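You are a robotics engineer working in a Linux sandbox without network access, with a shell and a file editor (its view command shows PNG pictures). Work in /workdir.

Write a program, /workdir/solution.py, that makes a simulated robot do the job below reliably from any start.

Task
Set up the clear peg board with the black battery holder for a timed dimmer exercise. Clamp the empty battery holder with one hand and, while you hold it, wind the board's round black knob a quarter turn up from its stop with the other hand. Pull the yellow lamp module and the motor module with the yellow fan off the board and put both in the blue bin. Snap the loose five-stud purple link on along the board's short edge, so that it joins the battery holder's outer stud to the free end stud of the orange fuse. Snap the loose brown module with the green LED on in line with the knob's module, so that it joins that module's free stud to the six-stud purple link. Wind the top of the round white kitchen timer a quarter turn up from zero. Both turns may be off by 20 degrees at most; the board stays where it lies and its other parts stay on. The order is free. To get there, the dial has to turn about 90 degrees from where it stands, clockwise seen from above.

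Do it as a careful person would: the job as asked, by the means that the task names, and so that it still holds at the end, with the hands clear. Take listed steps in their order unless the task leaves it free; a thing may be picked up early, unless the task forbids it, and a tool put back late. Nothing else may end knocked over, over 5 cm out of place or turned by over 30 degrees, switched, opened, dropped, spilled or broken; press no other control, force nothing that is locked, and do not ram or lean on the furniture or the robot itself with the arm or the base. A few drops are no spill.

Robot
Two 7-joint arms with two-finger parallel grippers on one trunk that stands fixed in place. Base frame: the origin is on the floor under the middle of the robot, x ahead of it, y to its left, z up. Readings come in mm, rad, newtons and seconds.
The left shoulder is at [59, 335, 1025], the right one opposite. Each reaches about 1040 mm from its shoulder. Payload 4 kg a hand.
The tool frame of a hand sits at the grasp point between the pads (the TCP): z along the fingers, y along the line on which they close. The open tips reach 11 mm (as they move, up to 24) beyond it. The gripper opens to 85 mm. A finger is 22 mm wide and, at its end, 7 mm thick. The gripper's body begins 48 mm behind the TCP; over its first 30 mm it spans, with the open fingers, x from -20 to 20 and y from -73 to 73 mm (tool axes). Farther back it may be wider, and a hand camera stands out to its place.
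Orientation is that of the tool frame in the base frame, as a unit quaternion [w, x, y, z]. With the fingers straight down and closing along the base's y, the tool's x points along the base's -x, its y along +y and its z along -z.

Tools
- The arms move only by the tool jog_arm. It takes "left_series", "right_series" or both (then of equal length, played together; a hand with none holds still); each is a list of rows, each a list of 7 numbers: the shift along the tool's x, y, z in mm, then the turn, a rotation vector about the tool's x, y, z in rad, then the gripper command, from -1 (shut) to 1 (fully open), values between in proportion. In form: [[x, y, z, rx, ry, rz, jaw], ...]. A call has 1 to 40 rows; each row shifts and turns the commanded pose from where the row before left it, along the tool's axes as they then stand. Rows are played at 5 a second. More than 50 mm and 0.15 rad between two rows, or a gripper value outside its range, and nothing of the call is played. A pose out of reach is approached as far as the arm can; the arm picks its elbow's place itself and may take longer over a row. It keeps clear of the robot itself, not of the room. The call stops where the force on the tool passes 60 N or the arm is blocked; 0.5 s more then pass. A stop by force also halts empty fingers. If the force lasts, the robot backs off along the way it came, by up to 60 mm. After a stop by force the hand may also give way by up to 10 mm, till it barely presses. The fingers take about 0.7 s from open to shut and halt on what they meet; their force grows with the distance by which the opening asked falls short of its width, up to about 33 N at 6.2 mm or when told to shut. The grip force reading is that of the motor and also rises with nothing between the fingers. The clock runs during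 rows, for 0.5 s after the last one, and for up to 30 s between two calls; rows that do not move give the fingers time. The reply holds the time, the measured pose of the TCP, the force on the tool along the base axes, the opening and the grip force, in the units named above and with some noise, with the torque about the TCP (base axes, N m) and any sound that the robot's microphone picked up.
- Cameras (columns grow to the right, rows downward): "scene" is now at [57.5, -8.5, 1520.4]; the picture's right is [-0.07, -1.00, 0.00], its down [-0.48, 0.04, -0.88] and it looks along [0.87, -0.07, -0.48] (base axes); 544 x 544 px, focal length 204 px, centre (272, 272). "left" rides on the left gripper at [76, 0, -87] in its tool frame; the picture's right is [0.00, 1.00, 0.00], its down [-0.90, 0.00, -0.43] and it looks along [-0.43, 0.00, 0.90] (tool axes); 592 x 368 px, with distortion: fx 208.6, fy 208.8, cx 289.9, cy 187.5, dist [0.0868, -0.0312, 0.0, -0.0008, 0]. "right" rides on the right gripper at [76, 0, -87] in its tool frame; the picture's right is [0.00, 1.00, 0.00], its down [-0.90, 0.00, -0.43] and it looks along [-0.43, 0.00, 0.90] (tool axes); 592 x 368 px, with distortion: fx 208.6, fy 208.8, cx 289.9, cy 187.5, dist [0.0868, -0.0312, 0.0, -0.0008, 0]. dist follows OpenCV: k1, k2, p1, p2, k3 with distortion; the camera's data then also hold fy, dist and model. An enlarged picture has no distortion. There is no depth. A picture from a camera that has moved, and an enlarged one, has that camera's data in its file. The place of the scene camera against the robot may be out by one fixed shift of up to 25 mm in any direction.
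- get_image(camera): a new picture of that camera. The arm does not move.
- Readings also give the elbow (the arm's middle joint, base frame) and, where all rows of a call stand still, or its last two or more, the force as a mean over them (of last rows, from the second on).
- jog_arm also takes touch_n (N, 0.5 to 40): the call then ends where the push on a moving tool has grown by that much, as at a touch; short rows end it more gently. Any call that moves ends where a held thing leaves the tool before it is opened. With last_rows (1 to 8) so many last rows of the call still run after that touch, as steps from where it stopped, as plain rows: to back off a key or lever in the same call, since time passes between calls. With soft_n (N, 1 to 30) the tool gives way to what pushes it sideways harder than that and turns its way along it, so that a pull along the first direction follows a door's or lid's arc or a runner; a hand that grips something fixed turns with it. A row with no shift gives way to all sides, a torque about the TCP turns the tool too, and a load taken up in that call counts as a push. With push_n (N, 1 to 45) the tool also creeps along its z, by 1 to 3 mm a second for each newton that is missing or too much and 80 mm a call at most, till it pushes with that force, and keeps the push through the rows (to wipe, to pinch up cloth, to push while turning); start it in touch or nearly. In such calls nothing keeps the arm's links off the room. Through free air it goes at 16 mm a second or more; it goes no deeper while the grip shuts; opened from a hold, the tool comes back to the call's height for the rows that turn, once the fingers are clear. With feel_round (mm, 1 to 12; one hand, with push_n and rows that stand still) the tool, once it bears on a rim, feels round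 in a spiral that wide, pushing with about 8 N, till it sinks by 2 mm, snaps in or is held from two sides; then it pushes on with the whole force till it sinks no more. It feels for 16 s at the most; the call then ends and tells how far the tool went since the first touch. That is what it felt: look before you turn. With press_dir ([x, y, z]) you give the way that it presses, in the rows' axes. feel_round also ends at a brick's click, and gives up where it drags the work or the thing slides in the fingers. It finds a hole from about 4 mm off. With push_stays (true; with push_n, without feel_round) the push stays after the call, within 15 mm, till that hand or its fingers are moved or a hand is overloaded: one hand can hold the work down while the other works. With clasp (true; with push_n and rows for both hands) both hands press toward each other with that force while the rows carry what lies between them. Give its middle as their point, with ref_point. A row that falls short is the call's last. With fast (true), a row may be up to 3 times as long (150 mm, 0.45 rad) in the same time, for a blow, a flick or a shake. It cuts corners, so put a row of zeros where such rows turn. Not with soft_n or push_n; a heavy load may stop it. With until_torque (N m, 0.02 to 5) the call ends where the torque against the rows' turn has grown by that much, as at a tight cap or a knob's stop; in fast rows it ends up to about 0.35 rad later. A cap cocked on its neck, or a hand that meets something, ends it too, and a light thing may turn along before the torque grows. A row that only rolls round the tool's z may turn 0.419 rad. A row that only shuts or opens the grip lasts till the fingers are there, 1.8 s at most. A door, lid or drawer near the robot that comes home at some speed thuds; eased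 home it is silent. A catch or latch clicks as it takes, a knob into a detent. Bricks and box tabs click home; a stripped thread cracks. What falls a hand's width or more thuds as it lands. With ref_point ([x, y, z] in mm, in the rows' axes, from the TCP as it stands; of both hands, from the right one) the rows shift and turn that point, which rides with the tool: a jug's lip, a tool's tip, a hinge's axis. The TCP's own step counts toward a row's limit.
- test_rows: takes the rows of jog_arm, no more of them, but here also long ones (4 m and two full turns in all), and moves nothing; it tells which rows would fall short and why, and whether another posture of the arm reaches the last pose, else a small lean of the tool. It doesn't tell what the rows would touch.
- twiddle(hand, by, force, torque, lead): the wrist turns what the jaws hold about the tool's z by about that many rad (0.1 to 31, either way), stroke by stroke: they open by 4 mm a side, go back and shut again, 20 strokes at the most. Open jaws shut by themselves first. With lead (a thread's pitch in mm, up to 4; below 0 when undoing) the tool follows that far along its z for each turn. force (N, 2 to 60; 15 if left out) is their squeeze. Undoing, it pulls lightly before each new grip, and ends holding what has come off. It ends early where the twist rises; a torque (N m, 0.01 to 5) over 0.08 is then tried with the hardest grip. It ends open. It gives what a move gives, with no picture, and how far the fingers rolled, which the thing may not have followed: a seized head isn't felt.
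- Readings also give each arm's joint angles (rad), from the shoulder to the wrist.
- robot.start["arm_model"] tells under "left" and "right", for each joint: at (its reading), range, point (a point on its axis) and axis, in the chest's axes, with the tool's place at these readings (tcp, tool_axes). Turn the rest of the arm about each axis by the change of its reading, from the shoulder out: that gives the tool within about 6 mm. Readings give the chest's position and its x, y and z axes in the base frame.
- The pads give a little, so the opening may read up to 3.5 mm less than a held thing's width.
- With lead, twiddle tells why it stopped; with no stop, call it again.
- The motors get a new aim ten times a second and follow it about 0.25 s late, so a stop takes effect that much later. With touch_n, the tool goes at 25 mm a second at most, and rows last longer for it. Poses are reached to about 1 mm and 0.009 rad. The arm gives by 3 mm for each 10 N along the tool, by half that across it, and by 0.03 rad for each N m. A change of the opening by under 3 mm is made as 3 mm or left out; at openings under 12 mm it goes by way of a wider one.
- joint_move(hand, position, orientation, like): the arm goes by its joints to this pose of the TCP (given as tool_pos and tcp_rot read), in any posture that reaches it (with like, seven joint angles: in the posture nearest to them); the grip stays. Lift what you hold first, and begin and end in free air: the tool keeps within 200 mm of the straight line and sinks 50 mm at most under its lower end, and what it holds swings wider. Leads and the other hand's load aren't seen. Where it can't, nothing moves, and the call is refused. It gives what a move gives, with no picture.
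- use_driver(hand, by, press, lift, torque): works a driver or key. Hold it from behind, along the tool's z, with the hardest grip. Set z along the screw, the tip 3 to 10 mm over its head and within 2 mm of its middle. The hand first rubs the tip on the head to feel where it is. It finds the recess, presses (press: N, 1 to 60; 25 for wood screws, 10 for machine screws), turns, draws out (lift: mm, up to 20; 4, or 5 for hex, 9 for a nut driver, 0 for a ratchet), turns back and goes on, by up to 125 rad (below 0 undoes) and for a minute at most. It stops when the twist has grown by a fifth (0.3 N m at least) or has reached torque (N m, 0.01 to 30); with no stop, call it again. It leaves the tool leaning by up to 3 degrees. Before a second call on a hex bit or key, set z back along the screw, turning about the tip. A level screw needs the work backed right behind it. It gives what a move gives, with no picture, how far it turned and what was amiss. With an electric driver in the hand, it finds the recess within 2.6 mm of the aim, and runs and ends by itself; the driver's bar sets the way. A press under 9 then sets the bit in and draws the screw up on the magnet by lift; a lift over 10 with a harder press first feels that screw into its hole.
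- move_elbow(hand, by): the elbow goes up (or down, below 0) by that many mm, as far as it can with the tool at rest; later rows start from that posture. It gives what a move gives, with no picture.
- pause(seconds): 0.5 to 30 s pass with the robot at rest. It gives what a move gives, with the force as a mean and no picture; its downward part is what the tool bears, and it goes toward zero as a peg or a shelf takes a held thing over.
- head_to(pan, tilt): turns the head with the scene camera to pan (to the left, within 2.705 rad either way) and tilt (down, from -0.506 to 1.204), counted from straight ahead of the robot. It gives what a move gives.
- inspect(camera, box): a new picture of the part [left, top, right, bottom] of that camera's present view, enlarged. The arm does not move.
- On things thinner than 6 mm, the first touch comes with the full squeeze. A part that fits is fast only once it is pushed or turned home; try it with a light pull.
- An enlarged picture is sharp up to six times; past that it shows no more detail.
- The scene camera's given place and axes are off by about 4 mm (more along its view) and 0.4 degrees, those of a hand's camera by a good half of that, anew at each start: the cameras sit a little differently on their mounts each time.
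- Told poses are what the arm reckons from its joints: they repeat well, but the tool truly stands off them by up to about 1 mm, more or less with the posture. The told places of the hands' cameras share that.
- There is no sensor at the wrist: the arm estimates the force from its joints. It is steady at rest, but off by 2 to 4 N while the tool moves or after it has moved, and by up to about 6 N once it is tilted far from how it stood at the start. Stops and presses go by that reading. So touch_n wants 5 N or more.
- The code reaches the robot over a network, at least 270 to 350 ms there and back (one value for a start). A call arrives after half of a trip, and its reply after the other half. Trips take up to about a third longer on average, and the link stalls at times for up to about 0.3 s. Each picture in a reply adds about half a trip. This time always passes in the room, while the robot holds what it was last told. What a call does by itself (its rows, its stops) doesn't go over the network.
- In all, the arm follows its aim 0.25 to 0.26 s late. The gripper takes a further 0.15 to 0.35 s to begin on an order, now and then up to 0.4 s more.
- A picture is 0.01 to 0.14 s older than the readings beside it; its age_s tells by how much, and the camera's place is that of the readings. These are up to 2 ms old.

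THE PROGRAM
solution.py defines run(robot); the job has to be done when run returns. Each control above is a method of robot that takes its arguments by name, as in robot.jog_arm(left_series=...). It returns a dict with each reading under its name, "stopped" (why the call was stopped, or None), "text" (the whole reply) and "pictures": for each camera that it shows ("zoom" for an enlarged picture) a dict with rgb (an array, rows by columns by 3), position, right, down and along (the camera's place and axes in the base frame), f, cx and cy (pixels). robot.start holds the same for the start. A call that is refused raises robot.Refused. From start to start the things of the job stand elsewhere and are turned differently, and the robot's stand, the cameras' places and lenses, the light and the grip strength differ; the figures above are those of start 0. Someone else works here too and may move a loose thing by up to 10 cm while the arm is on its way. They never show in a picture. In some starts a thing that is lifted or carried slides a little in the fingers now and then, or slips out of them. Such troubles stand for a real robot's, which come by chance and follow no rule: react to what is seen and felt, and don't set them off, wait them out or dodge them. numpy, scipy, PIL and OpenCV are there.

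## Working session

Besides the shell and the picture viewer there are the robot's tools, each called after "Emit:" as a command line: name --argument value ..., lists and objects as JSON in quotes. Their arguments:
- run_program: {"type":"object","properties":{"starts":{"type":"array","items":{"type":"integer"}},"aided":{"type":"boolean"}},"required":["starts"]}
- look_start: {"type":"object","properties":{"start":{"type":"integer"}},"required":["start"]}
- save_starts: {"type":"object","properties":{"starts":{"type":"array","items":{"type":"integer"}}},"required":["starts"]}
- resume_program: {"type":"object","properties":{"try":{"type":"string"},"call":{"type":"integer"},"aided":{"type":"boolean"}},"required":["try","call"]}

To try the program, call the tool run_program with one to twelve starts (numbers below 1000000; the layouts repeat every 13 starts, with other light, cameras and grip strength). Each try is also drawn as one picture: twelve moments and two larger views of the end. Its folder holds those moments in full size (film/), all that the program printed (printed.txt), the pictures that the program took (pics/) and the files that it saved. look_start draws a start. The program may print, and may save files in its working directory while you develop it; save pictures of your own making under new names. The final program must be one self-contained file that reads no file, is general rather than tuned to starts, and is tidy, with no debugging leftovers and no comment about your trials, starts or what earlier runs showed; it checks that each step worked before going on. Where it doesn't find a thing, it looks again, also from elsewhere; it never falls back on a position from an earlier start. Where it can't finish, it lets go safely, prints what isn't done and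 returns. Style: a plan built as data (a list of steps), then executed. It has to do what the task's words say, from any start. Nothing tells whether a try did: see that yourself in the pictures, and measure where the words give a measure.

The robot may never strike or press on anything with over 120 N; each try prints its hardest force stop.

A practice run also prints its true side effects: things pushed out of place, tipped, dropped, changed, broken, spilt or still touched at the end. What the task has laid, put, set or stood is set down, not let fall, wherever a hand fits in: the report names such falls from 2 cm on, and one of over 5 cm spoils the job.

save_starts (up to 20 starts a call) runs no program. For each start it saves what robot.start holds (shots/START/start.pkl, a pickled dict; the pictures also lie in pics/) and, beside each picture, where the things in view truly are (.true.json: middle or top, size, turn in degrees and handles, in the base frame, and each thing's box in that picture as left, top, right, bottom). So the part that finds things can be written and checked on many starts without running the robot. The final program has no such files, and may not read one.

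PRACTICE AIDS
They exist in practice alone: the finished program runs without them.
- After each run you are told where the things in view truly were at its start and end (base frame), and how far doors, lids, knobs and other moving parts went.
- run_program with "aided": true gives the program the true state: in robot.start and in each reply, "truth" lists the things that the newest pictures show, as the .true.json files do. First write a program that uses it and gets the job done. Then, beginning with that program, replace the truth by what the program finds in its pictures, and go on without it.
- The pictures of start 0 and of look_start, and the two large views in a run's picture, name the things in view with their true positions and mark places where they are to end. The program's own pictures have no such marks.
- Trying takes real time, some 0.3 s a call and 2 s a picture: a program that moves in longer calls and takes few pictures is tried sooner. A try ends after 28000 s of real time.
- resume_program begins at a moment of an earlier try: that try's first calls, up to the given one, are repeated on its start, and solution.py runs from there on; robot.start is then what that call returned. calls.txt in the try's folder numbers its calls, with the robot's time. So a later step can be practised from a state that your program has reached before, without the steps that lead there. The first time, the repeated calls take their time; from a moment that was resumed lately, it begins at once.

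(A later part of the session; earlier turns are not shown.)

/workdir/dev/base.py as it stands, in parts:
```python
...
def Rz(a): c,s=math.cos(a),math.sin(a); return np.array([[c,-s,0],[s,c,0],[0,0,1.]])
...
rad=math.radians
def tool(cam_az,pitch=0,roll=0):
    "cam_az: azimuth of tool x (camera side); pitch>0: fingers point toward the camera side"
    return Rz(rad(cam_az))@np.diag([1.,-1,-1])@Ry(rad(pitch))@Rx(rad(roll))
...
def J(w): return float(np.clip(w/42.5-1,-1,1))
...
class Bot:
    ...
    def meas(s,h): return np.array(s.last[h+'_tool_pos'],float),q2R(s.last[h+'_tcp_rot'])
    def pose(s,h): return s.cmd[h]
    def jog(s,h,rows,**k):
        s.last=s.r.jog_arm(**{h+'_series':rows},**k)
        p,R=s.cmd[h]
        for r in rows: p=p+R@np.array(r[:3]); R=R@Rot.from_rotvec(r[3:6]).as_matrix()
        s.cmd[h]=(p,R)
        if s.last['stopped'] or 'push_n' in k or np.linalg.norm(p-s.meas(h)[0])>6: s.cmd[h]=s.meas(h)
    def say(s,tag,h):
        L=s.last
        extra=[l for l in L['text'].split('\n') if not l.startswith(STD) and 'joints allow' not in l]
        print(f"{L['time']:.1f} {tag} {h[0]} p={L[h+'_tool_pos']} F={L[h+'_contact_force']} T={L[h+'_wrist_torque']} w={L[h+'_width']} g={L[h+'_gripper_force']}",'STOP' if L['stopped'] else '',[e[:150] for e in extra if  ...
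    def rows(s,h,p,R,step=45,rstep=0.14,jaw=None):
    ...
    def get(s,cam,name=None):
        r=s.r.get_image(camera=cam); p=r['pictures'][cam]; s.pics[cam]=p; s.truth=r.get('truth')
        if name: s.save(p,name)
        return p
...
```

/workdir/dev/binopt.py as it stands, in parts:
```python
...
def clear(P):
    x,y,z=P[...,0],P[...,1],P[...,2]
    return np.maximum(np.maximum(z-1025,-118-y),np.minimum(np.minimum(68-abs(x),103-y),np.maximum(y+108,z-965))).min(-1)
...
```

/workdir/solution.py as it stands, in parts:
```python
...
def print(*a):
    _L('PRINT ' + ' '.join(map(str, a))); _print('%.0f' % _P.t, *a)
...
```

View /tmp/m.png

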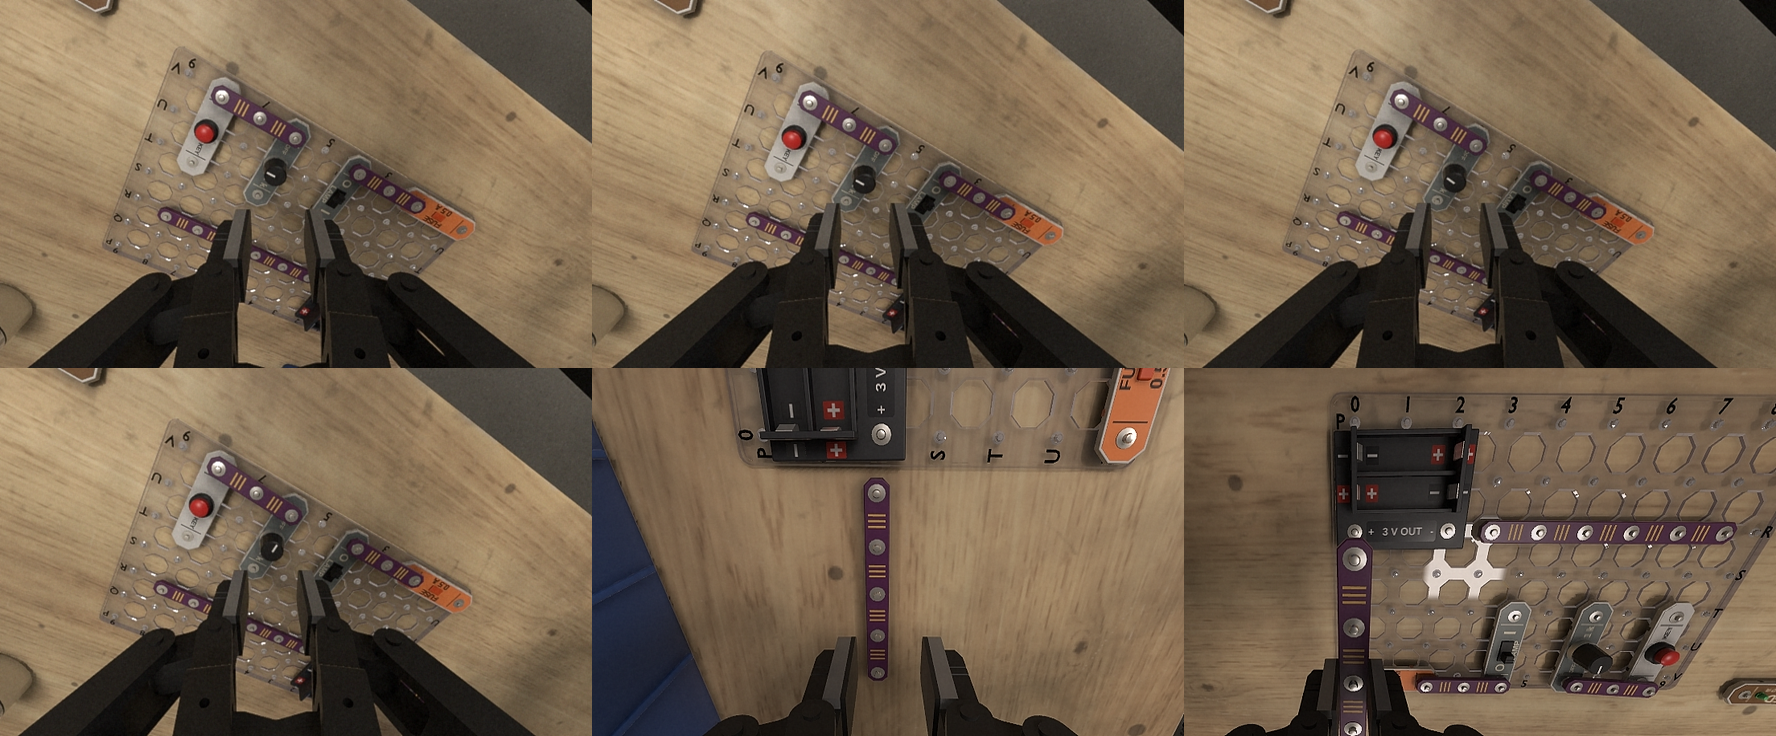

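```bash
cd /workdir && sed -n 60,100p dev/base.py; cat dev/base.py > solution.py; cat >> solution.py <<'EOF'
def tr(b):
    r=b.r.get_image(camera='scene')
    print([(t['name'][:8],t['centre'],t.get('tilt'),t.get('now')) for t in r['truth'] if t['name'] in ('dimmer module','dimmer knob','battery holder','practice board')])
def run(robot):
    b=Bot(robot)
    Z=lambda w,n=2:[[0,0,0,0,0,0,J(w)]]*n
    tr(b)
    b.jog('left',Z(57)); b.say('clamp','left')
    b.jog('right',Z(16.5,3)); b.say('pinch','right'); b.say('','left')
    for i in range(3):
        b.jog('right',[[0,0,0,0,0,rad(30)/4,J(16.5)]]*4); b.say('roll','right'); b.say('','left')
    tr(b)
    b.jog('right',Z(26)); b.say('open','right')
    b.jog('left',Z(68)); b.say('open','left')
    tr(b)
EOF
```

```text
        if jaw is not None: s.jaw[h]=jaw
        out=[];Rc=R0
        for i in range(n):
            d=Rc.T@((p-p0)/n)
            out.append([*map(float,d),*map(float,rv/n),s.jaw[h]])
            Rc=Rc@Rot.from_rotvec(rv/n).as_matrix()
        return out
    def move(s,h,p,R=None,step=45,jaw=None,still=0,rstep=0.14,**k):
        if R is None: R=s.pose(h)[1]
        rows=s.rows(h,np.array(p,float),R,step,rstep,jaw=jaw)+[[0,0,0,0,0,0,s.jaw[h]]]*still
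        for i in range(0,len(rows),40):
            s.jog(h,rows[i:i+40],**k)
            if s.last['stopped']: break
        s.say('move %s'%np.round(p,1),h)
        return s.last
    def raw(s,h,rows,**k):
        s.jog(h,[[*map(float,r),s.jaw[h]] for r in rows],**k); s.say('raw %s'%np.sum(rows,0),h); return s.last
    def shift(s,h,d,n=1,still=0,**k):
        R=s.pose(h)[1]; return s.raw(h,[[*(R.T@np.array(d,float)/n),0,0,0]]*n+[[0]*6]*still,**k)
    def grip(s,h,w):
        s.jaw[h]=J(w); return s.raw(h,[[0]*6]*2)
    def jm(s,h,p,R,sw=0.2):
        q=ik(h,p,R,sw)
        s.last=s.r.joint_move(hand=h,position=[float(x) for x in p],orientation=R2q(R),like=[float(x) for x in q])
        s.cmd[h]=(np.array(p,float),R)
        s.say('jm %s'%np.round(p,1),h); print('    like',q,'got',s.last[h+'_joint angles'])
    def save(s,pic,name):
        Image.fromarray(pic['rgb']).save(name+'.png'); pickle.dump(pic,open(name+'.pkl','wb'))
    def get(s,cam,name=None):
        r=s.r.get_image(camera=cam); p=r['pictures'][cam]; s.pics[cam]=p; s.truth=r.get('truth')
        if name: s.save(p,name)
        return p
    def zoom(s,cam,P,name,k=6,fresh=False):
        pic=s.get(cam) if fresh or cam not in s.pics else s.pics[cam]
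        u,v=project(pic,P); H,W=pic['rgb'].shape[:2]
        w,h=W/k/2,H/k/2
        u=min(max(u,w),W-w); v=min(max(v,h),H-h)
        r=s.r.inspect(camera=cam,box=[u-w,v-h,u+w,v+h]); s.save(r['pictures']['zoom'],name); s.truth=r.get('truth')
    def tr(s,*names):
        for t in s.truth or []:
            if any(n in t['name'] for n in names): print('      T',t['name'],t['centre'],'yaw',t.get('yaw'),'tilt',t.get('tilt'),t.get('now',''))
```

Emit:
resume_program --try "022_start11" --call 83 --aided true

```text
start 11: the program ran to its end; ended at 218 s after 10 calls; force stops 0; side effects: none; picture: runs/023_start11/film.png
truly, at the start (base frame, mm): battery holder middle [590.0, 168.0, 915.0], turned -90.0 degrees; dimmer knob middle [485.0, 28.0, 924.0], turned to 0.0 degrees (shut 0.0, open 270.0); lamp module middle [541.0, 84.0, 928.0], turned -90.0 degrees; spares bin middle [766.0, 292.0, 962.0], turned 6.0 degrees; fan motor middle [541.0, -28.0, 929.0], turned -90.0 degrees; practice board middle [541.0, 70.0, 904.0], turned -90.0 degrees; dial middle [764.0, -139.0, 948.0], turned to 0.0 degrees (shut 0.0, open 355.0); medium link middle [457.0, 112.0, 917.0], turned -90.0 degrees; fuse module middle [457.0, 168.0, 910.0], turned -90.0 degrees; lamp switch module middle [485.0, 84.0, 910.0], turned -90.0 degrees; green led module middle [441.0, -150.0, 906.0], turned 0.0 degrees; fan middle [541.0, -28.0, 950.0], turned to -0.0 degrees (shut 0.0, open 360.0); medium link middle [457.0, 0.0, 917.0], turned -90.0 degrees; fan key middle [485.0, -28.0, 920.0], slid to -0.0 (shut 0.0, open 3.0); dimmer module middle [485.0, 28.0, 911.0], turned -90.0 degrees; push key module middle [485.0, -28.0, 911.0], turned -90.0 degrees
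truly, at the end (base frame, mm): battery holder middle [589.0, 169.0, 915.0], turned -90.0 degrees; dimmer knob middle [485.0, 29.0, 924.0], turned to 47.7 degrees (shut 0.0, open 270.0); lamp module middle [765.0, 298.0, 920.0], turned 93.0 degrees; spares bin middle [766.0, 292.0, 962.0], turned 6.0 degrees; fan motor middle [777.0, 238.0, 921.0], turned 91.0 degrees; practice board middle [541.0, 71.0, 904.0], turned -90.0 degrees; dial middle [764.0, -139.0, 948.0], turned to 0.0 degrees (shut 0.0, open 355.0); front bay spring middle [589.0, 144.0, 920.0], slid to -0.0 (shut 0.0, open 3.0); dimmer module middle [485.0, 29.0, 911.0], turned -90.0 degrees; medium link middle [457.0, 1.0, 917.0], turned -90.0 degrees; fan key middle [485.0, -27.0, 920.0], slid to -0.0 (shut 0.0, open 3.0); lamp switch middle [482.0, 85.0, 917.0], slid to 0.0 (shut 0.0, open 6.0); lamp switch module middle [485.0, 85.0, 910.0], turned -90.0 degrees; push key module middle [485.0, -27.0, 911.0], turned -90.0 degrees; six-stud link middle [569.0, 43.0, 910.0], turned -90.0 degrees; medium link middle [457.0, 113.0, 917.0], turned -90.0 degrees
truly, parts that move: dimmer knob turns from 0 (shut) to 270 (open) degrees: 0 at the start, 0 to 47.8 on the way, 47.7 at the end; dial turns from 0 (shut) to 355 (open) degrees: 0 at the start, 0 to 0 on the way, 0 at the end; fan turns from 0 (shut) to 360 (open) degrees: -0 at the start, -0.1 to 41.2 on the way, 41.2 at the end; fan key slides from 0 (shut) to 3 (open) mm: -0 at the start, -0 to -0 on the way, -0 at the end; left side bench drawer slides from 0 (shut) to 415 (open) mm: 0 at the start, 0 to 0 on the way, 0 at the end; front bay spring slides from 0 (shut) to 3 (open) mm: -0 at the start, -0 to -0 on the way, -0 at the end; lamp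 switch slides from 0 (shut) to 6 (open) mm: 0 at the start, 0 to 0 on the way, 0 at the end
[('battery ', [589.0, 169.0, 915.0], 0, None), ('dimmer k', [485.0, 29.0, 924.0], None, 0.0), ('practice', [541.0, 71.0, 904.0], 0, None), ('dimmer m', [485.0, 29.0, 911.0], 0, None)]
207.6 clamp l p=[600.6, 169.1, 935.9] F=[-0.4, 0.0, -0.9] T=[0.0, -0.03, 0.0] w=59.6 g=18.3  
209.4 pinch r p=[484.2, 29.1, 945.6] F=[0.2, 0.0, 0.2] T=[-0.14, -0.12, -0.13] w=17.0 g=0.8  
209.4  l p=[600.6, 169.2, 935.9] F=[-0.6, 0.2, -0.9] T=[0.02, -0.02, 0.02] w=59.6 g=18.4  
211.0 roll r p=[483.8, 29.2, 945.3] F=[-1.7, 0.3, 0.0] T=[-0.02, -0.4, -0.13] w=17.0 g=0.2  
211.0  l p=[600.6, 169.1, 935.9] F=[-0.6, 0.2, -0.9] T=[0.01, -0.02, -0.01] w=59.6 g=18.5  
212.9 roll r p=[484.0, 29.3, 945.3] F=[0.7, -0.4, -0.3] T=[0.01, -0.1, -0.2] w=17.0 g=1.0  
212.9  l p=[600.6, 169.1, 935.9] F=[-0.6, 0.0, -1.0] T=[0.01, -0.06, 0.01] w=59.6 g=18.6  
214.5 roll r p=[484.2, 29.4, 945.3] F=[-0.1, 0.7, -0.1] T=[-0.23, -0.19, -0.21] w=17.0 g=0.3  
214.5  l p=[600.6, 169.1, 935.9] F=[-0.5, 0.0, -0.9] T=[-0.01, -0.01, 0.04] w=59.6 g=18.0  
[('battery ', [589.0, 169.0, 915.0], 0, None), ('dimmer k', [485.0, 29.0, 924.0], None, 47.8), ('practice', [541.0, 71.0, 904.0], 0, None), ('dimmer m', [485.0, 29.0, 911.0], 0, None)]
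216.3 open r p=[484.1, 29.4, 945.3] F=[-0.4, 0.7, -0.5] T=[-0.23, -0.2, -0.2] w=25.9 g=0.1  
217.9 open l p=[600.6, 169.1, 935.9] F=[-0.4, 0.0, -1.2] T=[0.01, -0.01, 0.01] w=68.8 g=0.0  
[('battery ', [589.0, 169.0, 915.0], 0, None), ('dimmer k', [485.0, 29.0, 924.0], None, 47.7), ('practice', [541.0, 71.0, 904.0], 0, None), ('dimmer m', [485.0, 29.0, 911.0], 0, None)]
```

```bash
cd /workdir && cat dev/base.py > solution.py; cat >> solution.py <<'EOF'
def tr(b):
    r=b.r.get_image(camera='scene')
    print('   ',[(t['name'][:8],t['centre'][2],t.get('now')) for t in r['truth'] if t['name'] in ('dimmer module','dimmer knob','battery holder','medium link')])
def s(b,tag):
    L=b.last
    print(tag,L['right_tool_pos'],L['right_contact_force'],'w',L['right_width'],'g',L['right_gripper_force'],[l for l in L['text'].splitlines() if l.startswith('heard')] or '',L['stopped'] or '')
def run(robot):
    b=Bot(robot)
    Z=lambda w,n=2:[[0,0,0,0,0,0,J(w)]]*n
    b.jog('left',Z(57))
    for w in (16.3,16.0,15.5,14):
      for sg in (1,-1):
        b.jog('right',Z(w,3)); s(b,'pinch %s'%w)
        b.jog('right',[[0,0,0,0,0,sg*rad(80)/12,J(w)]]*12); s(b,'  roll')
        b.jog('right',Z(26))
        tr(b)
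EOF
```

```text
(no output)
```

Emit:
resume_program --try "022_start11" --call 83 --aided true

```text
start 11: the program ran to its end; ended at 265 s after 33 calls; force stops 0; side effects: cell holder is still touched; picture: runs/024_start11/film.png
truly, at the start (base frame, mm): battery holder middle [590.0, 168.0, 915.0], turned -90.0 degrees; dimmer knob middle [485.0, 28.0, 924.0], turned to 0.0 degrees (shut 0.0, open 270.0); lamp module middle [541.0, 84.0, 928.0], turned -90.0 degrees; spares bin middle [766.0, 292.0, 962.0], turned 6.0 degrees; fan motor middle [541.0, -28.0, 929.0], turned -90.0 degrees; practice board middle [541.0, 70.0, 904.0], turned -90.0 degrees; dial middle [764.0, -139.0, 948.0], turned to 0.0 degrees (shut 0.0, open 355.0); medium link middle [457.0, 112.0, 917.0], turned -90.0 degrees; fuse module middle [457.0, 168.0, 910.0], turned -90.0 degrees; lamp switch module middle [485.0, 84.0, 910.0], turned -90.0 degrees; green led module middle [441.0, -150.0, 906.0], turned 0.0 degrees; fan middle [541.0, -28.0, 950.0], turned to -0.0 degrees (shut 0.0, open 360.0); medium link middle [457.0, 0.0, 917.0], turned -90.0 degrees; fan key middle [485.0, -28.0, 920.0], slid to -0.0 (shut 0.0, open 3.0); dimmer module middle [485.0, 28.0, 911.0], turned -90.0 degrees; push key module middle [485.0, -28.0, 911.0], turned -90.0 degrees
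truly, at the end (base frame, mm): battery holder middle [589.0, 169.0, 915.0], turned -90.0 degrees; dimmer knob middle [484.0, 29.0, 924.0], turned to 0.0 degrees (shut 0.0, open 270.0); spares bin middle [766.0, 292.0, 962.0], turned 6.0 degrees; practice board middle [540.0, 71.0, 904.0], turned -90.0 degrees; dial middle [764.0, -139.0, 948.0], turned to 0.0 degrees (shut 0.0, open 355.0); back bay spring middle [608.0, 195.0, 919.0], slid to -0.0 (shut 0.0, open 3.0); front bay spring middle [589.0, 144.0, 919.0], slid to -0.0 (shut 0.0, open 3.0); dimmer module middle [484.0, 29.0, 911.0], turned -90.0 degrees; medium link middle [457.0, 1.0, 917.0], turned -89.0 degrees; fan key middle [485.0, -27.0, 920.0], slid to -0.0 (shut 0.0, open 3.0); lamp switch middle [481.0, 85.0, 917.0], slid to 0.0 (shut 0.0, open 6.0); lamp switch module middle [484.0, 85.0, 910.0], turned -90.0 degrees; push key module middle [485.0, -27.0, 911.0], turned -90.0 degrees; six-stud link middle [568.0, 43.0, 910.0], turned -90.0 degrees; medium link middle [456.0, 113.0, 917.0], turned -90.0 degrees; five-stud link middle [571.0, 280.0, 905.0], turned 0.0 degrees
truly, parts that move: dimmer knob turns from 0 (shut) to 270 (open) degrees: 0 at the start, 0 to 79.7 on the way, 0 at the end; dial turns from 0 (shut) to 355 (open) degrees: 0 at the start, 0 to 0 on the way, 0 at the end; fan turns from 0 (shut) to 360 (open) degrees: -0 at the start, -0 to -0 on the way, -0 at the end; fan key slides from 0 (shut) to 3 (open) mm: -0 at the start, -0 to -0 on the way, -0 at the end; back bay spring slides from 0 (shut) to 3 (open) mm: -0 at the start, -0 to -0 on the way, -0 at the end; front bay spring slides from 0 (shut) to 3 (open) mm: -0 at the start, -0 to -0 on the way, -0 at the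 end; lamp switch slides from 0 (shut) to 6 (open) mm: 0 at the start, 0 to 0 on the way, 0 at the end
pinch 16.3 [484.2, 29.1, 945.6] [0.2, 0.0, 0.2] w 17.0 g 3.1  
  roll [483.9, 29.3, 945.6] [0.1, -0.2, -1.1] w 16.6 g 2.7  
    [('battery ', 915.0, None), ('dimmer k', 924.0, 75.5), ('dimmer m', 911.0, None), ('medium l', 917.0, None), ('medium l', 917.0, None)]
pinch 16.3 [484.1, 29.2, 945.7] [0.2, -0.6, -0.9] w 16.6 g 0.1  
  roll [484.2, 29.3, 945.8] [0.2, -0.3, -0.2] w 17.0 g 1.7  
    [('battery ', 915.0, None), ('dimmer k', 924.0, 0.0), ('dimmer m', 911.0, None), ('medium l', 917.0, None), ('medium l', 917.0, None)]
pinch 16.0 [484.2, 29.2, 945.8] [0.4, -0.7, -0.1] w 17.0 g 3.3  
  roll [484.5, 29.1, 945.8] [0.3, 0.2, -0.7] w 22.6 g 0.0  
    [('battery ', 915.0, None), ('dimmer k', 924.0, 62.3), ('dimmer m', 911.0, None), ('medium l', 917.0, None), ('medium l', 917.0, None)]
pinch 16.0 [484.5, 29.1, 945.9] [0.2, 0.1, -0.7] w 17.0 g 17.8  stopped in row 3 (right hand): the held thing left the tool; the commanded pose is now the measured one
  roll [484.9, 28.7, 946.3] [-1.1, -0.4, -0.2] w 17.0 g 4.8 ['heard: pop'] 
    [('battery ', 915.0, None), ('dimmer k', 924.0, 0.0), ('dimmer m', 911.0, None), ('medium l', 917.0, None), ('medium l', 917.0, None)]
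pinch 15.5 [484.7, 29.0, 946.3] [-1.2, 0.1, -0.8] w 17.0 g 17.7  
  roll [484.6, 28.8, 946.0] [0.2, -0.5, 1.2] w 17.0 g 17.5 ['heard: pop, pop'] 
    [('battery ', 915.0, None), ('dimmer k', 924.0, 78.3), ('dimmer m', 911.0, None), ('medium l', 917.0, None), ('medium l', 917.0, None)]
pinch 15.5 [484.6, 28.8, 946.0] [0.2, -0.4, 0.8] w 17.0 g 17.8  
  roll [484.9, 28.8, 946.1] [-1.2, 0.9, -0.7] w 17.0 g 17.8 ['heard: snap'] 
    [('battery ', 915.0, None), ('dimmer k', 924.0, 0.0), ('dimmer m', 911.0, None), ('medium l', 917.0, None), ('medium l', 917.0, None)]
pinch 14 [484.9, 28.9, 946.1] [-1.6, 1.1, -0.8] w 17.0 g 17.5  
  roll [484.4, 29.0, 946.2] [-0.2, 0.9, -0.9] w 17.0 g 17.9  
    [('battery ', 915.0, None), ('dimmer k', 924.0, 79.5), ('dimmer m', 911.0, None), ('medium l', 917.0, None), ('medium l', 917.0, None)]
pinch 14 [484.4, 29.0, 946.2] [-0.2, 0.8, -1.0] w 17.0 g 17.6  
  roll [484.6, 29.0, 946.2] [-0.4, 0.1, -0.3] w 17.0 g 17.0  
    [('battery ', 915.0, None), ('dimmer k', 924.0, 0.0), ('dimmer m', 911.0, None), ('medium l', 917.0, None), ('medium l', 917.0, None)]
```

```bash
cd /workdir && cat dev/base.py > solution.py; cat >> solution.py <<'EOF'
def now(b):
    r=b.r.get_image(camera='scene')
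    return [t.get('now') for t in r['truth'] if t['name']=='dimmer knob'][0]
H=[]
def h(b):
    H.extend(l[7:] for l in b.last['text'].splitlines() if l.startswith('heard'))
def run(robot):
    b=Bot(robot)
    Z=lambda w,n=2:[[0,0,0,0,0,0,J(w)]]*n
    b.jog('left',Z(57))
    p0,R0=b.pose('right'); w=16.4
    k=0
    for d in ((0,0),(0,0),(1,0),(1,0),(-1,0),(-1,0),(0,1),(0,1),(0,-1),(0,-1),(2,0),(2,0),(0,2),(0,2),(-2,0),(-2,0)):
        sg=1 if k<30 else -1
        b.jaw['right']=J(26); R=b.pose('right')[1]
        R=R0 if sg>0 else R0@Rz(rad(60))
        b.jog('right',b.rows('right',p0+[*d,0],R,jaw=J(26))); h(b)
        b.jog('right',Z(w,3)); h(b); g0=b.last['right_gripper_force']; F0=b.last['left_contact_force']
        a=60 if sg>0 else min(60,k-3)
        b.jog('right',[[0,0,0,0,0,sg*rad(a)/9,J(w)]]*9); h(b); g1=b.last['right_gripper_force']; w1=b.last['right_width']; F1=b.last['left_contact_force'];T1=b.last['left_wrist_torque']
        b.jog('right',Z(26)); h(b)
        k1=now(b); print(d,round(sg*a),'->',round(k1-k),'g',g0,g1,'w',w1,F0,F1,T1,H); k=k1; H.clear()
    b.jog('left',Z(68))
EOF
```

```text
(no output)
```

Emit:
resume_program --try "022_start11" --call 83 --aided true

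```text
start 11: the program ran to its end; ended at 327 s after 82 calls; force stops 0; side effects: none; picture: runs/025_start11/film.png
truly, at the start (base frame, mm): battery holder middle [590.0, 168.0, 915.0], turned -90.0 degrees; dimmer knob middle [485.0, 28.0, 924.0], turned to 0.0 degrees (shut 0.0, open 270.0); lamp module middle [541.0, 84.0, 928.0], turned -90.0 degrees; spares bin middle [766.0, 292.0, 962.0], turned 6.0 degrees; fan motor middle [541.0, -28.0, 929.0], turned -90.0 degrees; practice board middle [541.0, 70.0, 904.0], turned -90.0 degrees; dial middle [764.0, -139.0, 948.0], turned to 0.0 degrees (shut 0.0, open 355.0); medium link middle [457.0, 112.0, 917.0], turned -90.0 degrees; fuse module middle [457.0, 168.0, 910.0], turned -90.0 degrees; lamp switch module middle [485.0, 84.0, 910.0], turned -90.0 degrees; green led module middle [441.0, -150.0, 906.0], turned 0.0 degrees; fan middle [541.0, -28.0, 950.0], turned to -0.0 degrees (shut 0.0, open 360.0); medium link middle [457.0, 0.0, 917.0], turned -90.0 degrees; fan key middle [485.0, -28.0, 920.0], slid to -0.0 (shut 0.0, open 3.0); dimmer module middle [485.0, 28.0, 911.0], turned -90.0 degrees; push key module middle [485.0, -28.0, 911.0], turned -90.0 degrees
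truly, at the end (base frame, mm): battery holder middle [589.0, 169.0, 915.0], turned -90.0 degrees; dimmer knob middle [484.0, 30.0, 924.0], turned to 0.9 degrees (shut 0.0, open 270.0); spares bin middle [766.0, 292.0, 962.0], turned 6.0 degrees; practice board middle [540.0, 72.0, 904.0], turned -90.0 degrees; dial middle [764.0, -139.0, 948.0], turned to 0.0 degrees (shut 0.0, open 355.0); back bay spring middle [609.0, 195.0, 919.0], slid to -0.0 (shut 0.0, open 3.0); front bay spring middle [590.0, 144.0, 919.0], slid to -0.0 (shut 0.0, open 3.0); dimmer module middle [484.0, 30.0, 911.0], turned -90.0 degrees; medium link middle [456.0, 2.0, 917.0], turned -90.0 degrees; fan key middle [484.0, -26.0, 920.0], slid to -0.0 (shut 0.0, open 3.0); lamp switch middle [481.0, 86.0, 917.0], slid to 0.0 (shut 0.0, open 6.0); push key module middle [484.0, -26.0, 911.0], turned -90.0 degrees; lamp switch module middle [484.0, 86.0, 910.0], turned -90.0 degrees; medium link middle [456.0, 114.0, 917.0], turned -90.0 degrees; six-stud link middle [568.0, 44.0, 910.0], turned -90.0 degrees; five-stud link middle [571.0, 280.0, 905.0], turned 0.0 degrees
truly, parts that move: dimmer knob turns from 0 (shut) to 270 (open) degrees: 0 at the start, 0 to 55.5 on the way, 0.9 at the end; dial turns from 0 (shut) to 355 (open) degrees: 0 at the start, 0 to 0 on the way, 0 at the end; fan turns from 0 (shut) to 360 (open) degrees: -0 at the start, -0 to -0 on the way, -0 at the end; fan key slides from 0 (shut) to 3 (open) mm: -0 at the start, -0 to -0 on the way, -0 at the end; back bay spring slides from 0 (shut) to 3 (open) mm: -0 at the start, -0 to -0 on the way, -0 at the end; front bay spring slides from 0 (shut) to 3 (open) mm: -0 at the start, -0 to -0 on the way, -0 at the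 end; lamp switch slides from 0 (shut) to 6 (open) mm: 0 at the start, 0 to 0 on the way, 0 at the end
(0, 0) 60 -> 55 g 2.1 2.7 w 16.6 [-0.4, 0.3, -1.0] [-0.4, 0.0, -1.0] [-0.01, -0.04, -0.04] []
(0, 0) -52 -> -55 g 0.7 1.0 w 17.0 [-0.4, -0.1, -1.0] [-0.5, 0.1, -1.0] [-0.01, -0.03, -0.04] []
(1, 0) 60 -> 55 g 2.8 3.0 w 16.6 [-0.4, -0.6, -0.8] [0.0, 0.6, -1.0] [-0.08, -0.07, 0.0] []
(1, 0) -52 -> -55 g 0.9 0.7 w 17.0 [0.0, 0.8, -0.5] [-0.3, 0.6, -0.9] [-0.13, -0.04, 0.02] ['pop']
(-1, 0) 60 -> 55 g 3.1 2.3 w 16.6 [-0.1, 0.6, -0.9] [-0.1, 0.6, -0.9] [-0.16, -0.03, 0.03] []
(-1, 0) -52 -> -55 g 0.2 0.6 w 17.0 [-0.2, 0.5, -1.0] [-0.2, 0.8, -1.0] [-0.1, -0.04, 0.01] []
(0, 1) 60 -> 55 g 2.4 2.4 w 16.6 [-0.2, 0.7, -1.1] [-0.2, 0.6, -1.0] [-0.12, 0.0, 0.01] []
(0, 1) -52 -> -55 g 0.5 1.0 w 17.0 [-0.1, 0.6, -1.0] [-0.2, 0.5, -1.0] [-0.14, -0.03, 0.04] []
(0, -1) 60 -> 55 g 3.0 2.7 w 16.6 [-0.2, 0.6, -1.1] [-0.2, -0.1, -1.4] [-0.14, 0.07, 0.09] []
(0, -1) -52 -> -55 g 0.6 0.6 w 17.0 [-0.2, -0.1, -1.3] [0.0, 0.2, -1.2] [-0.11, 0.07, 0.07] []
(2, 0) 60 -> 55 g 3.0 2.5 w 16.6 [0.1, 0.2, -1.2] [0.3, 0.0, -1.2] [-0.06, 0.08, 0.07] []
(2, 0) -52 -> -55 g 0.1 0.5 w 17.0 [0.6, 0.5, -1.2] [0.3, 0.2, -1.2] [-0.08, 0.09, 0.07] []
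(0, 2) 60 -> 54 g 3.2 2.2 w 16.6 [0.1, 0.9, -1.0] [0.2, 0.2, -1.0] [-0.03, 0.05, 0.04] []
(0, 2) -51 -> -54 g 0.9 1.1 w 17.0 [0.2, 0.3, -1.1] [0.2, 0.2, -1.1] [-0.04, 0.07, 0.03] []
(-2, 0) 60 -> 56 g 3.5 2.3 w 16.6 [0.1, 0.2, -1.1] [-0.3, -0.8, -1.2] [-0.05, 0.07, 0.02] []
(-2, 0) -52 -> -55 g 0.1 1.0 w 16.6 [0.0, 0.0, -1.2] [0.2, 0.3, -1.2] [-0.07, 0.09, -0.02] []
```

```bash
cd /workdir && cat dev/base.py > solution.py; cat >> solution.py <<'EOF'
def now(b):
    r=b.r.get_image(camera='scene')
    return [t.get('now') for t in r['truth'] if t['name']=='dimmer knob'][0]
def h(b,tag):
    x=[l[7:] for l in b.last['text'].splitlines() if l.startswith('heard')]
    if x: print(tag,x,b.last['time'])
    return x
def run(robot):
    b=Bot(robot)
    Z=lambda w,n=2:[[0,0,0,0,0,0,J(w)]]*n
    b.jog('left',Z(57))
    p0,R0=b.pose('right'); w=16.4
    k=0
    for d in ((0,0),(0,0),(1,0),(1,0)):
        sg=1 if k<30 else -1
        R=R0 if sg>0 else R0@Rz(rad(60))
        b.jog('right',b.rows('right',p0+[*d,0],R,jaw=J(26))); h(b,'move')
        b.jog('right',Z(w,3)); h(b,'close')
        a=60 if sg>0 else min(60,k-3)
        b.jog('right',[[0,0,0,0,0,sg*rad(a)/9,J(w)]]*9); h(b,'roll')
        b.jog('right',Z(26)); h(b,'open')
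        k=now(b); print(k)
    b.jog('left',Z(68)); h(b,'unclamp')
    def mv(hd,p,R,jaw,**k):
        b.jog(hd,b.rows(hd,np.array(p,float),R,step=k.pop('step',40),jaw=jaw),**k); h(b,'mv')
    p,R=b.pose('left'); mv('left',p+[0,0,80],R,J(68)); mv('left',p+[-50,200,200],R,J(68))
    R=b.pose('right')[1]; mv('right',p0+[0,0,50],R,J(26)); 
    R=tool(0,0)
    B=lambda x,y:[540.5+y,71.5-x]
    for name,(x,y),top in (('dimmer free',(42,-28),915),('link on dimmer',(42,-84),922),('link mid',(70,-84),922),('link on key',(98,-84),922),('holder stud',(-70,28),915),('holder stud2',(-126,28),915)):
        if 'holder' in name: R=tool(90,0); y-=3
        mv('right',[*B(x,y),995],R,-1); mv('right',[*B(x,y),top+24-4],R,-1,touch_n=5,step=6); z=b.meas('right')[0][2]
        b.jog('right',[[0,0,0,0,0,0,-1]]*9,push_n=22); print(name,round(z-24,1),round(b.meas('right')[0][2]-24,1),h(b,'press'))
        mv('right',[*B(x,y),995],R,-1,step=12)
EOF
```

```text
(no output)
```

Emit:
resume_program --try "022_start11" --call 83 --aided true

```text
start 11: the program ran to its end; ended at 287 s after 49 calls; force stops 0; side effects: practice board was pushed out of place; picture: runs/026_start11/film.png
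truly, at the start (base frame, mm): battery holder middle [590.0, 168.0, 915.0], turned -90.0 degrees; dimmer knob middle [485.0, 28.0, 924.0], turned to 0.0 degrees (shut 0.0, open 270.0); lamp module middle [541.0, 84.0, 928.0], turned -90.0 degrees; spares bin middle [766.0, 292.0, 962.0], turned 6.0 degrees; fan motor middle [541.0, -28.0, 929.0], turned -90.0 degrees; practice board middle [541.0, 70.0, 904.0], turned -90.0 degrees; dial middle [764.0, -139.0, 948.0], turned to 0.0 degrees (shut 0.0, open 355.0); medium link middle [457.0, 112.0, 917.0], turned -90.0 degrees; fuse module middle [457.0, 168.0, 910.0], turned -90.0 degrees; lamp switch module middle [485.0, 84.0, 910.0], turned -90.0 degrees; green led module middle [441.0, -150.0, 906.0], turned 0.0 degrees; fan middle [541.0, -28.0, 950.0], turned to -0.0 degrees (shut 0.0, open 360.0); medium link middle [457.0, 0.0, 917.0], turned -90.0 degrees; fan key middle [485.0, -28.0, 920.0], slid to -0.0 (shut 0.0, open 3.0); dimmer module middle [485.0, 28.0, 911.0], turned -90.0 degrees; push key module middle [485.0, -28.0, 911.0], turned -90.0 degrees
truly, at the end (base frame, mm): battery holder middle [624.0, 219.0, 915.0], turned -93.0 degrees; dimmer knob middle [514.0, 84.0, 924.0], turned to 48.3 degrees (shut 0.0, open 270.0); spares bin middle [766.0, 292.0, 962.0], turned 6.0 degrees; practice board middle [571.0, 124.0, 904.0], turned -93.0 degrees; dial middle [764.0, -139.0, 948.0], turned to 0.0 degrees (shut 0.0, open 355.0); lamp switch module middle [516.0, 140.0, 910.0], turned -93.0 degrees; lamp switch middle [513.0, 140.0, 917.0], slid to 0.0 (shut 0.0, open 6.0); front bay spring middle [623.0, 193.0, 919.0], slid to -0.0 (shut 0.0, open 3.0); medium link middle [489.0, 169.0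, 917.0], turned -93.0 degrees; six-stud link middle [598.0, 94.0, 910.0], turned -93.0 degrees; fuse module middle [492.0, 225.0, 910.0], turned -93.0 degrees; dimmer module middle [514.0, 84.0, 911.0], turned -93.0 degrees; back bay spring middle [645.0, 243.0, 919.0], slid to -0.0 (shut 0.0, open 3.0); medium link middle [484.0, 57.0, 917.0], turned -93.0 degrees; fan key middle [511.0, 28.0, 920.0], slid to -0.0 (shut 0.0, open 3.0); push key module middle [511.0, 28.0, 911.0], turned -93.0 degrees
truly, parts that move: dimmer knob turns from 0 (shut) to 270 (open) degrees: 0 at the start, 0 to 55.7 on the way, 48.3 at the end; dial turns from 0 (shut) to 355 (open) degrees: 0 at the start, 0 to 0 on the way, 0 at the end; fan turns from 0 (shut) to 360 (open) degrees: -0 at the start, -0 to -0 on the way, -0 at the end; fan key slides from 0 (shut) to 3 (open) mm: -0 at the start, -0 to -0 on the way, -0 at the end; back bay spring slides from 0 (shut) to 3 (open) mm: -0 at the start, -0 to -0 on the way, -0 at the end; front bay spring slides from 0 (shut) to 3 (open) mm: -0 at the start, -0 to -0 on the way, -0 at the end; lamp switch slides from 0 (shut) to 6 (open) mm: 0 at the start, 0 to 0 on the way, 0 at the end
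55.3
0.0
55.5
roll ['pop'] 234.9
0.0
dimmer free 970.9 930.6 []
link on dimmer 931.1 930.5 []
link mid 931.1 930.7 []
link on key 931.1 930.5 []
holder stud 911.4 904.0 []
holder stud2 937.1 904.0 []
```

View /workdir/runs/026_start11/film.png

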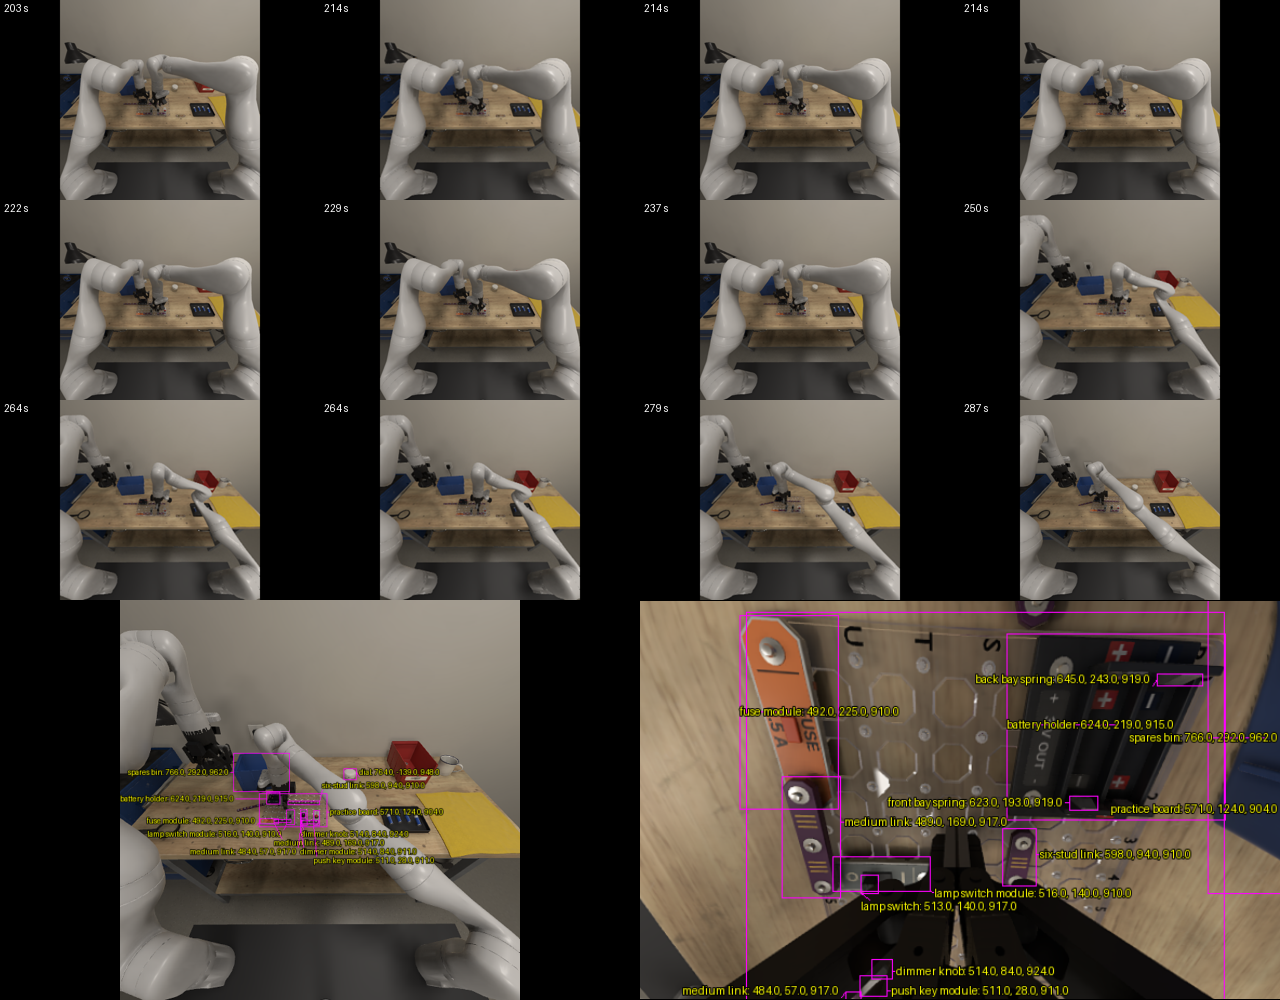

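```bash
cd /workdir && cat dev/base.py > solution.py; cat >> solution.py <<'EOF'
def now(b):
    r=b.r.get_image(camera='scene')
    return [t.get('now') for t in r['truth'] if t['name']=='dimmer knob'][0]
H=[]
def h(b,t=''):
    H.extend(t+l[7:] for l in b.last['text'].splitlines() if l.startswith('heard'))
def run(robot):
    b=Bot(robot)
    Z=lambda w,n=2:[[0,0,0,0,0,0,J(w)]]*n
    b.jog('left',Z(57))
    p0,R0=b.pose('right'); w=16.4
    k=0
    for d in ((0,0),(1,0),(1,0),(-1,0),(-1,0),(0,1),(0,1),(0,-1),(0,-1),(2,0),(2,0),(0,2),(0,2),(-2,0),(-2,0),(0,-2),(0,-2)):
        sg=1 if k<120 else -1
        R=R0 if sg>0 else R0@Rz(rad(90))
        b.jog('right',b.rows('right',p0+[*d,0],R,jaw=J(26))); h(b,'m')
        b.jog('right',Z(w,3)); h(b,'c'); g0=b.last['right_gripper_force']
        b.jog('right',[[0,0,0,0,0,sg*rad(90)/12,J(w)]]*12); h(b,'r'); g1=b.last['right_gripper_force']; w1=b.last['right_width']; F1=b.last['left_contact_force'];T1=b.last['left_wrist_torque']
        b.jog('right',Z(26)); h(b,'o')
        k1=now(b); print(d,sg,'->',round(k1-k),'g',g0,g1,F1,T1,H); k=k1; H.clear()
    b.jog('left',Z(68))
EOF
```

```text
(no output)
```

Emit:
resume_program --try "022_start11" --call 83 --aided true

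```text
start 11: the program ran to its end; ended at 346 s after 87 calls; force stops 0; side effects: none; picture: runs/027_start11/film.png
truly, at the start (base frame, mm): battery holder middle [590.0, 168.0, 915.0], turned -90.0 degrees; dimmer knob middle [485.0, 28.0, 924.0], turned to 0.0 degrees (shut 0.0, open 270.0); lamp module middle [541.0, 84.0, 928.0], turned -90.0 degrees; spares bin middle [766.0, 292.0, 962.0], turned 6.0 degrees; fan motor middle [541.0, -28.0, 929.0], turned -90.0 degrees; practice board middle [541.0, 70.0, 904.0], turned -90.0 degrees; dial middle [764.0, -139.0, 948.0], turned to 0.0 degrees (shut 0.0, open 355.0); medium link middle [457.0, 112.0, 917.0], turned -90.0 degrees; fuse module middle [457.0, 168.0, 910.0], turned -90.0 degrees; lamp switch module middle [485.0, 84.0, 910.0], turned -90.0 degrees; green led module middle [441.0, -150.0, 906.0], turned 0.0 degrees; fan middle [541.0, -28.0, 950.0], turned to -0.0 degrees (shut 0.0, open 360.0); medium link middle [457.0, 0.0, 917.0], turned -90.0 degrees; fan key middle [485.0, -28.0, 920.0], slid to -0.0 (shut 0.0, open 3.0); dimmer module middle [485.0, 28.0, 911.0], turned -90.0 degrees; push key module middle [485.0, -28.0, 911.0], turned -90.0 degrees
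truly, at the end (base frame, mm): battery holder middle [589.0, 169.0, 915.0], turned -90.0 degrees; dimmer knob middle [486.0, 28.0, 924.0], turned to 86.4 degrees (shut 0.0, open 270.0); spares bin middle [766.0, 292.0, 962.0], turned 6.0 degrees; practice board middle [542.0, 71.0, 904.0], turned -89.0 degrees; dial middle [764.0, -139.0, 948.0], turned to 0.0 degrees (shut 0.0, open 355.0); back bay spring middle [609.0, 195.0, 919.0], slid to -0.0 (shut 0.0, open 3.0); front bay spring middle [590.0, 144.0, 919.0], slid to -0.0 (shut 0.0, open 3.0); dimmer module middle [486.0, 28.0, 911.0], turned -89.0 degrees; medium link middle [459.0, 0.0, 917.0], turned -89.0 degrees; fan key middle [487.0, -28.0, 920.0], slid to -0.0 (shut 0.0, open 3.0); lamp switch middle [483.0, 84.0, 917.0], slid to 0.0 (shut 0.0, open 6.0); push key module middle [487.0, -28.0, 911.0], turned -89.0 degrees; lamp switch module middle [486.0, 84.0, 910.0], turned -89.0 degrees; medium link middle [457.0, 112.0, 917.0], turned -89.0 degrees; six-stud link middle [570.0, 43.0, 910.0], turned -89.0 degrees; five-stud link middle [571.0, 280.0, 905.0], turned 0.0 degrees
truly, parts that move: dimmer knob turns from 0 (shut) to 270 (open) degrees: 0 at the start, 0 to 173.7 on the way, 86.4 at the end; dial turns from 0 (shut) to 355 (open) degrees: 0 at the start, 0 to 0 on the way, 0 at the end; fan turns from 0 (shut) to 360 (open) degrees: -0 at the start, -0 to -0 on the way, -0 at the end; fan key slides from 0 (shut) to 3 (open) mm: -0 at the start, -0 to -0 on the way, -0 at the end; back bay spring slides from 0 (shut) to 3 (open) mm: -0 at the start, -0 to -0 on the way, -0 at the end; front bay spring slides from 0 (shut) to 3 (open) mm: -0 at the start, -0 to -0 on the way, -0 at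 the end; lamp switch slides from 0 (shut) to 6 (open) mm: 0 at the start, 0 to 0 on the way, 0 at the end
(0, 0) 1 -> 85 g 2.1 2.8 [-0.2, -0.3, -1.3] [0.01, 0.01, -0.02] []
(1, 0) 1 -> 85 g 1.4 1.7 [-0.1, 0.4, -1.2] [-0.11, 0.01, 0.07] ['rpop']
(1, 0) -1 -> -89 g 2.9 3.5 [-0.3, -0.2, -1.5] [-0.1, 0.02, 0.1] ['rpop']
(-1, 0) 1 -> 89 g 2.9 3.0 [-0.3, -0.3, -1.9] [-0.1, 0.05, 0.13] ['csnap']
(-1, 0) -1 -> -90 g 2.5 2.8 [-0.3, -0.3, -1.8] [-0.09, 0.07, 0.1] []
(0, 1) 1 -> 89 g 3.2 3.3 [0.0, -0.1, -2.1] [-0.09, 0.04, 0.01] []
(0, 1) -1 -> -89 g 3.3 2.6 [-0.6, -0.2, -2.2] [-0.1, 0.02, 0.02] []
(0, -1) 1 -> 89 g 3.2 3.0 [-0.3, -0.3, -2.0] [-0.27, -0.02, -0.08] []
(0, -1) -1 -> -83 g 1.2 0.9 [-0.2, -0.2, -1.9] [-0.25, -0.02, -0.08] []
(2, 0) 1 -> 87 g 3.3 2.6 [0.4, 0.5, -2.0] [-0.14, 0.06, 0.01] ['rpop, pop']
(2, 0) -1 -> -86 g 2.9 2.9 [0.1, -0.1, -2.0] [-0.1, 0.05, 0.06] ['rpop']
(0, 2) 1 -> 85 g 3.7 2.5 [0.1, 0.3, -2.2] [-0.15, 0.04, 0.02] []
(0, 2) -1 -> -90 g 2.9 3.7 [0.0, 1.0, -2.0] [-0.14, -0.01, -0.02] []
(-2, 0) 1 -> 88 g 3.6 2.7 [-0.2, 1.1, -1.6] [-0.21, -0.02, -0.08] []
(-2, 0) -1 -> -79 g 2.7 3.5 [-0.4, 1.3, -2.1] [-0.26, -0.07, -0.04] []
(0, -2) 1 -> 80 g 3.4 3.0 [-0.2, 1.2, -1.9] [-0.29, -0.09, -0.05] []
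(0, -2) -1 -> -85 g 3.4 3.3 [0.4, 1.4, -1.8] [-0.25, 0.02, -0.03] ['rsnap']
```

```bash
cd /workdir && cat dev/base.py > solution.py; cat >> solution.py <<'EOF'
H=[]
def h(b,t=''):
    H.extend(t+l[7:] for l in b.last['text'].splitlines() if l.startswith('heard'))
def run(robot):
    b=Bot(robot)
    Z=lambda w,n=2:[[0,0,0,0,0,0,J(w)]]*n
    p0,R0=b.pose('right'); w=16.4
    k=0
    for cl in (68,59.0,58.6,57):
      b.jog('left',Z(68)); b.jog('left',Z(cl,3)); h(b,'L'); print('clamp',cl,b.last['left_width'],b.last['left_gripper_force'])
      for d in ((0,0),(1,0),(1,0),(0,-1),(0,-1),(2,0),(2,0))[k>0:]:
        sg=1 if k<120 else -1
        R=R0 if sg>0 else R0@Rz(rad(90))
        b.jog('right',b.rows('right',p0+[*d,0],R,jaw=J(26))); h(b,'m')
        b.jog('right',Z(w,3)); h(b,'c'); g0=b.last['right_gripper_force']
        b.jog('right',[[0,0,0,0,0,sg*rad(90)/12,J(w)]]*12); h(b,'r'); F1=b.last['left_contact_force'];T1=b.last['left_wrist_torque']
        b.jog('right',Z(26)); h(b,'o')
        k+=sg*88; print(d,sg,g0,F1,T1,H); H.clear()
    b.jog('left',Z(68)); h(b,'open'); 
    b.jog('right',b.rows('right',p0+[0,0,50],R0,jaw=J(26)))
    b.jog('left',Z(57)); h(b,'clamp')
    for f in (8,14,20): b.jog('left',Z(57,7),push_n=f); h(b,'push%d'%f)
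    b.jog('left',Z(68)); h(b,'open'); print(H)
EOF
```

```text
(no output)
```

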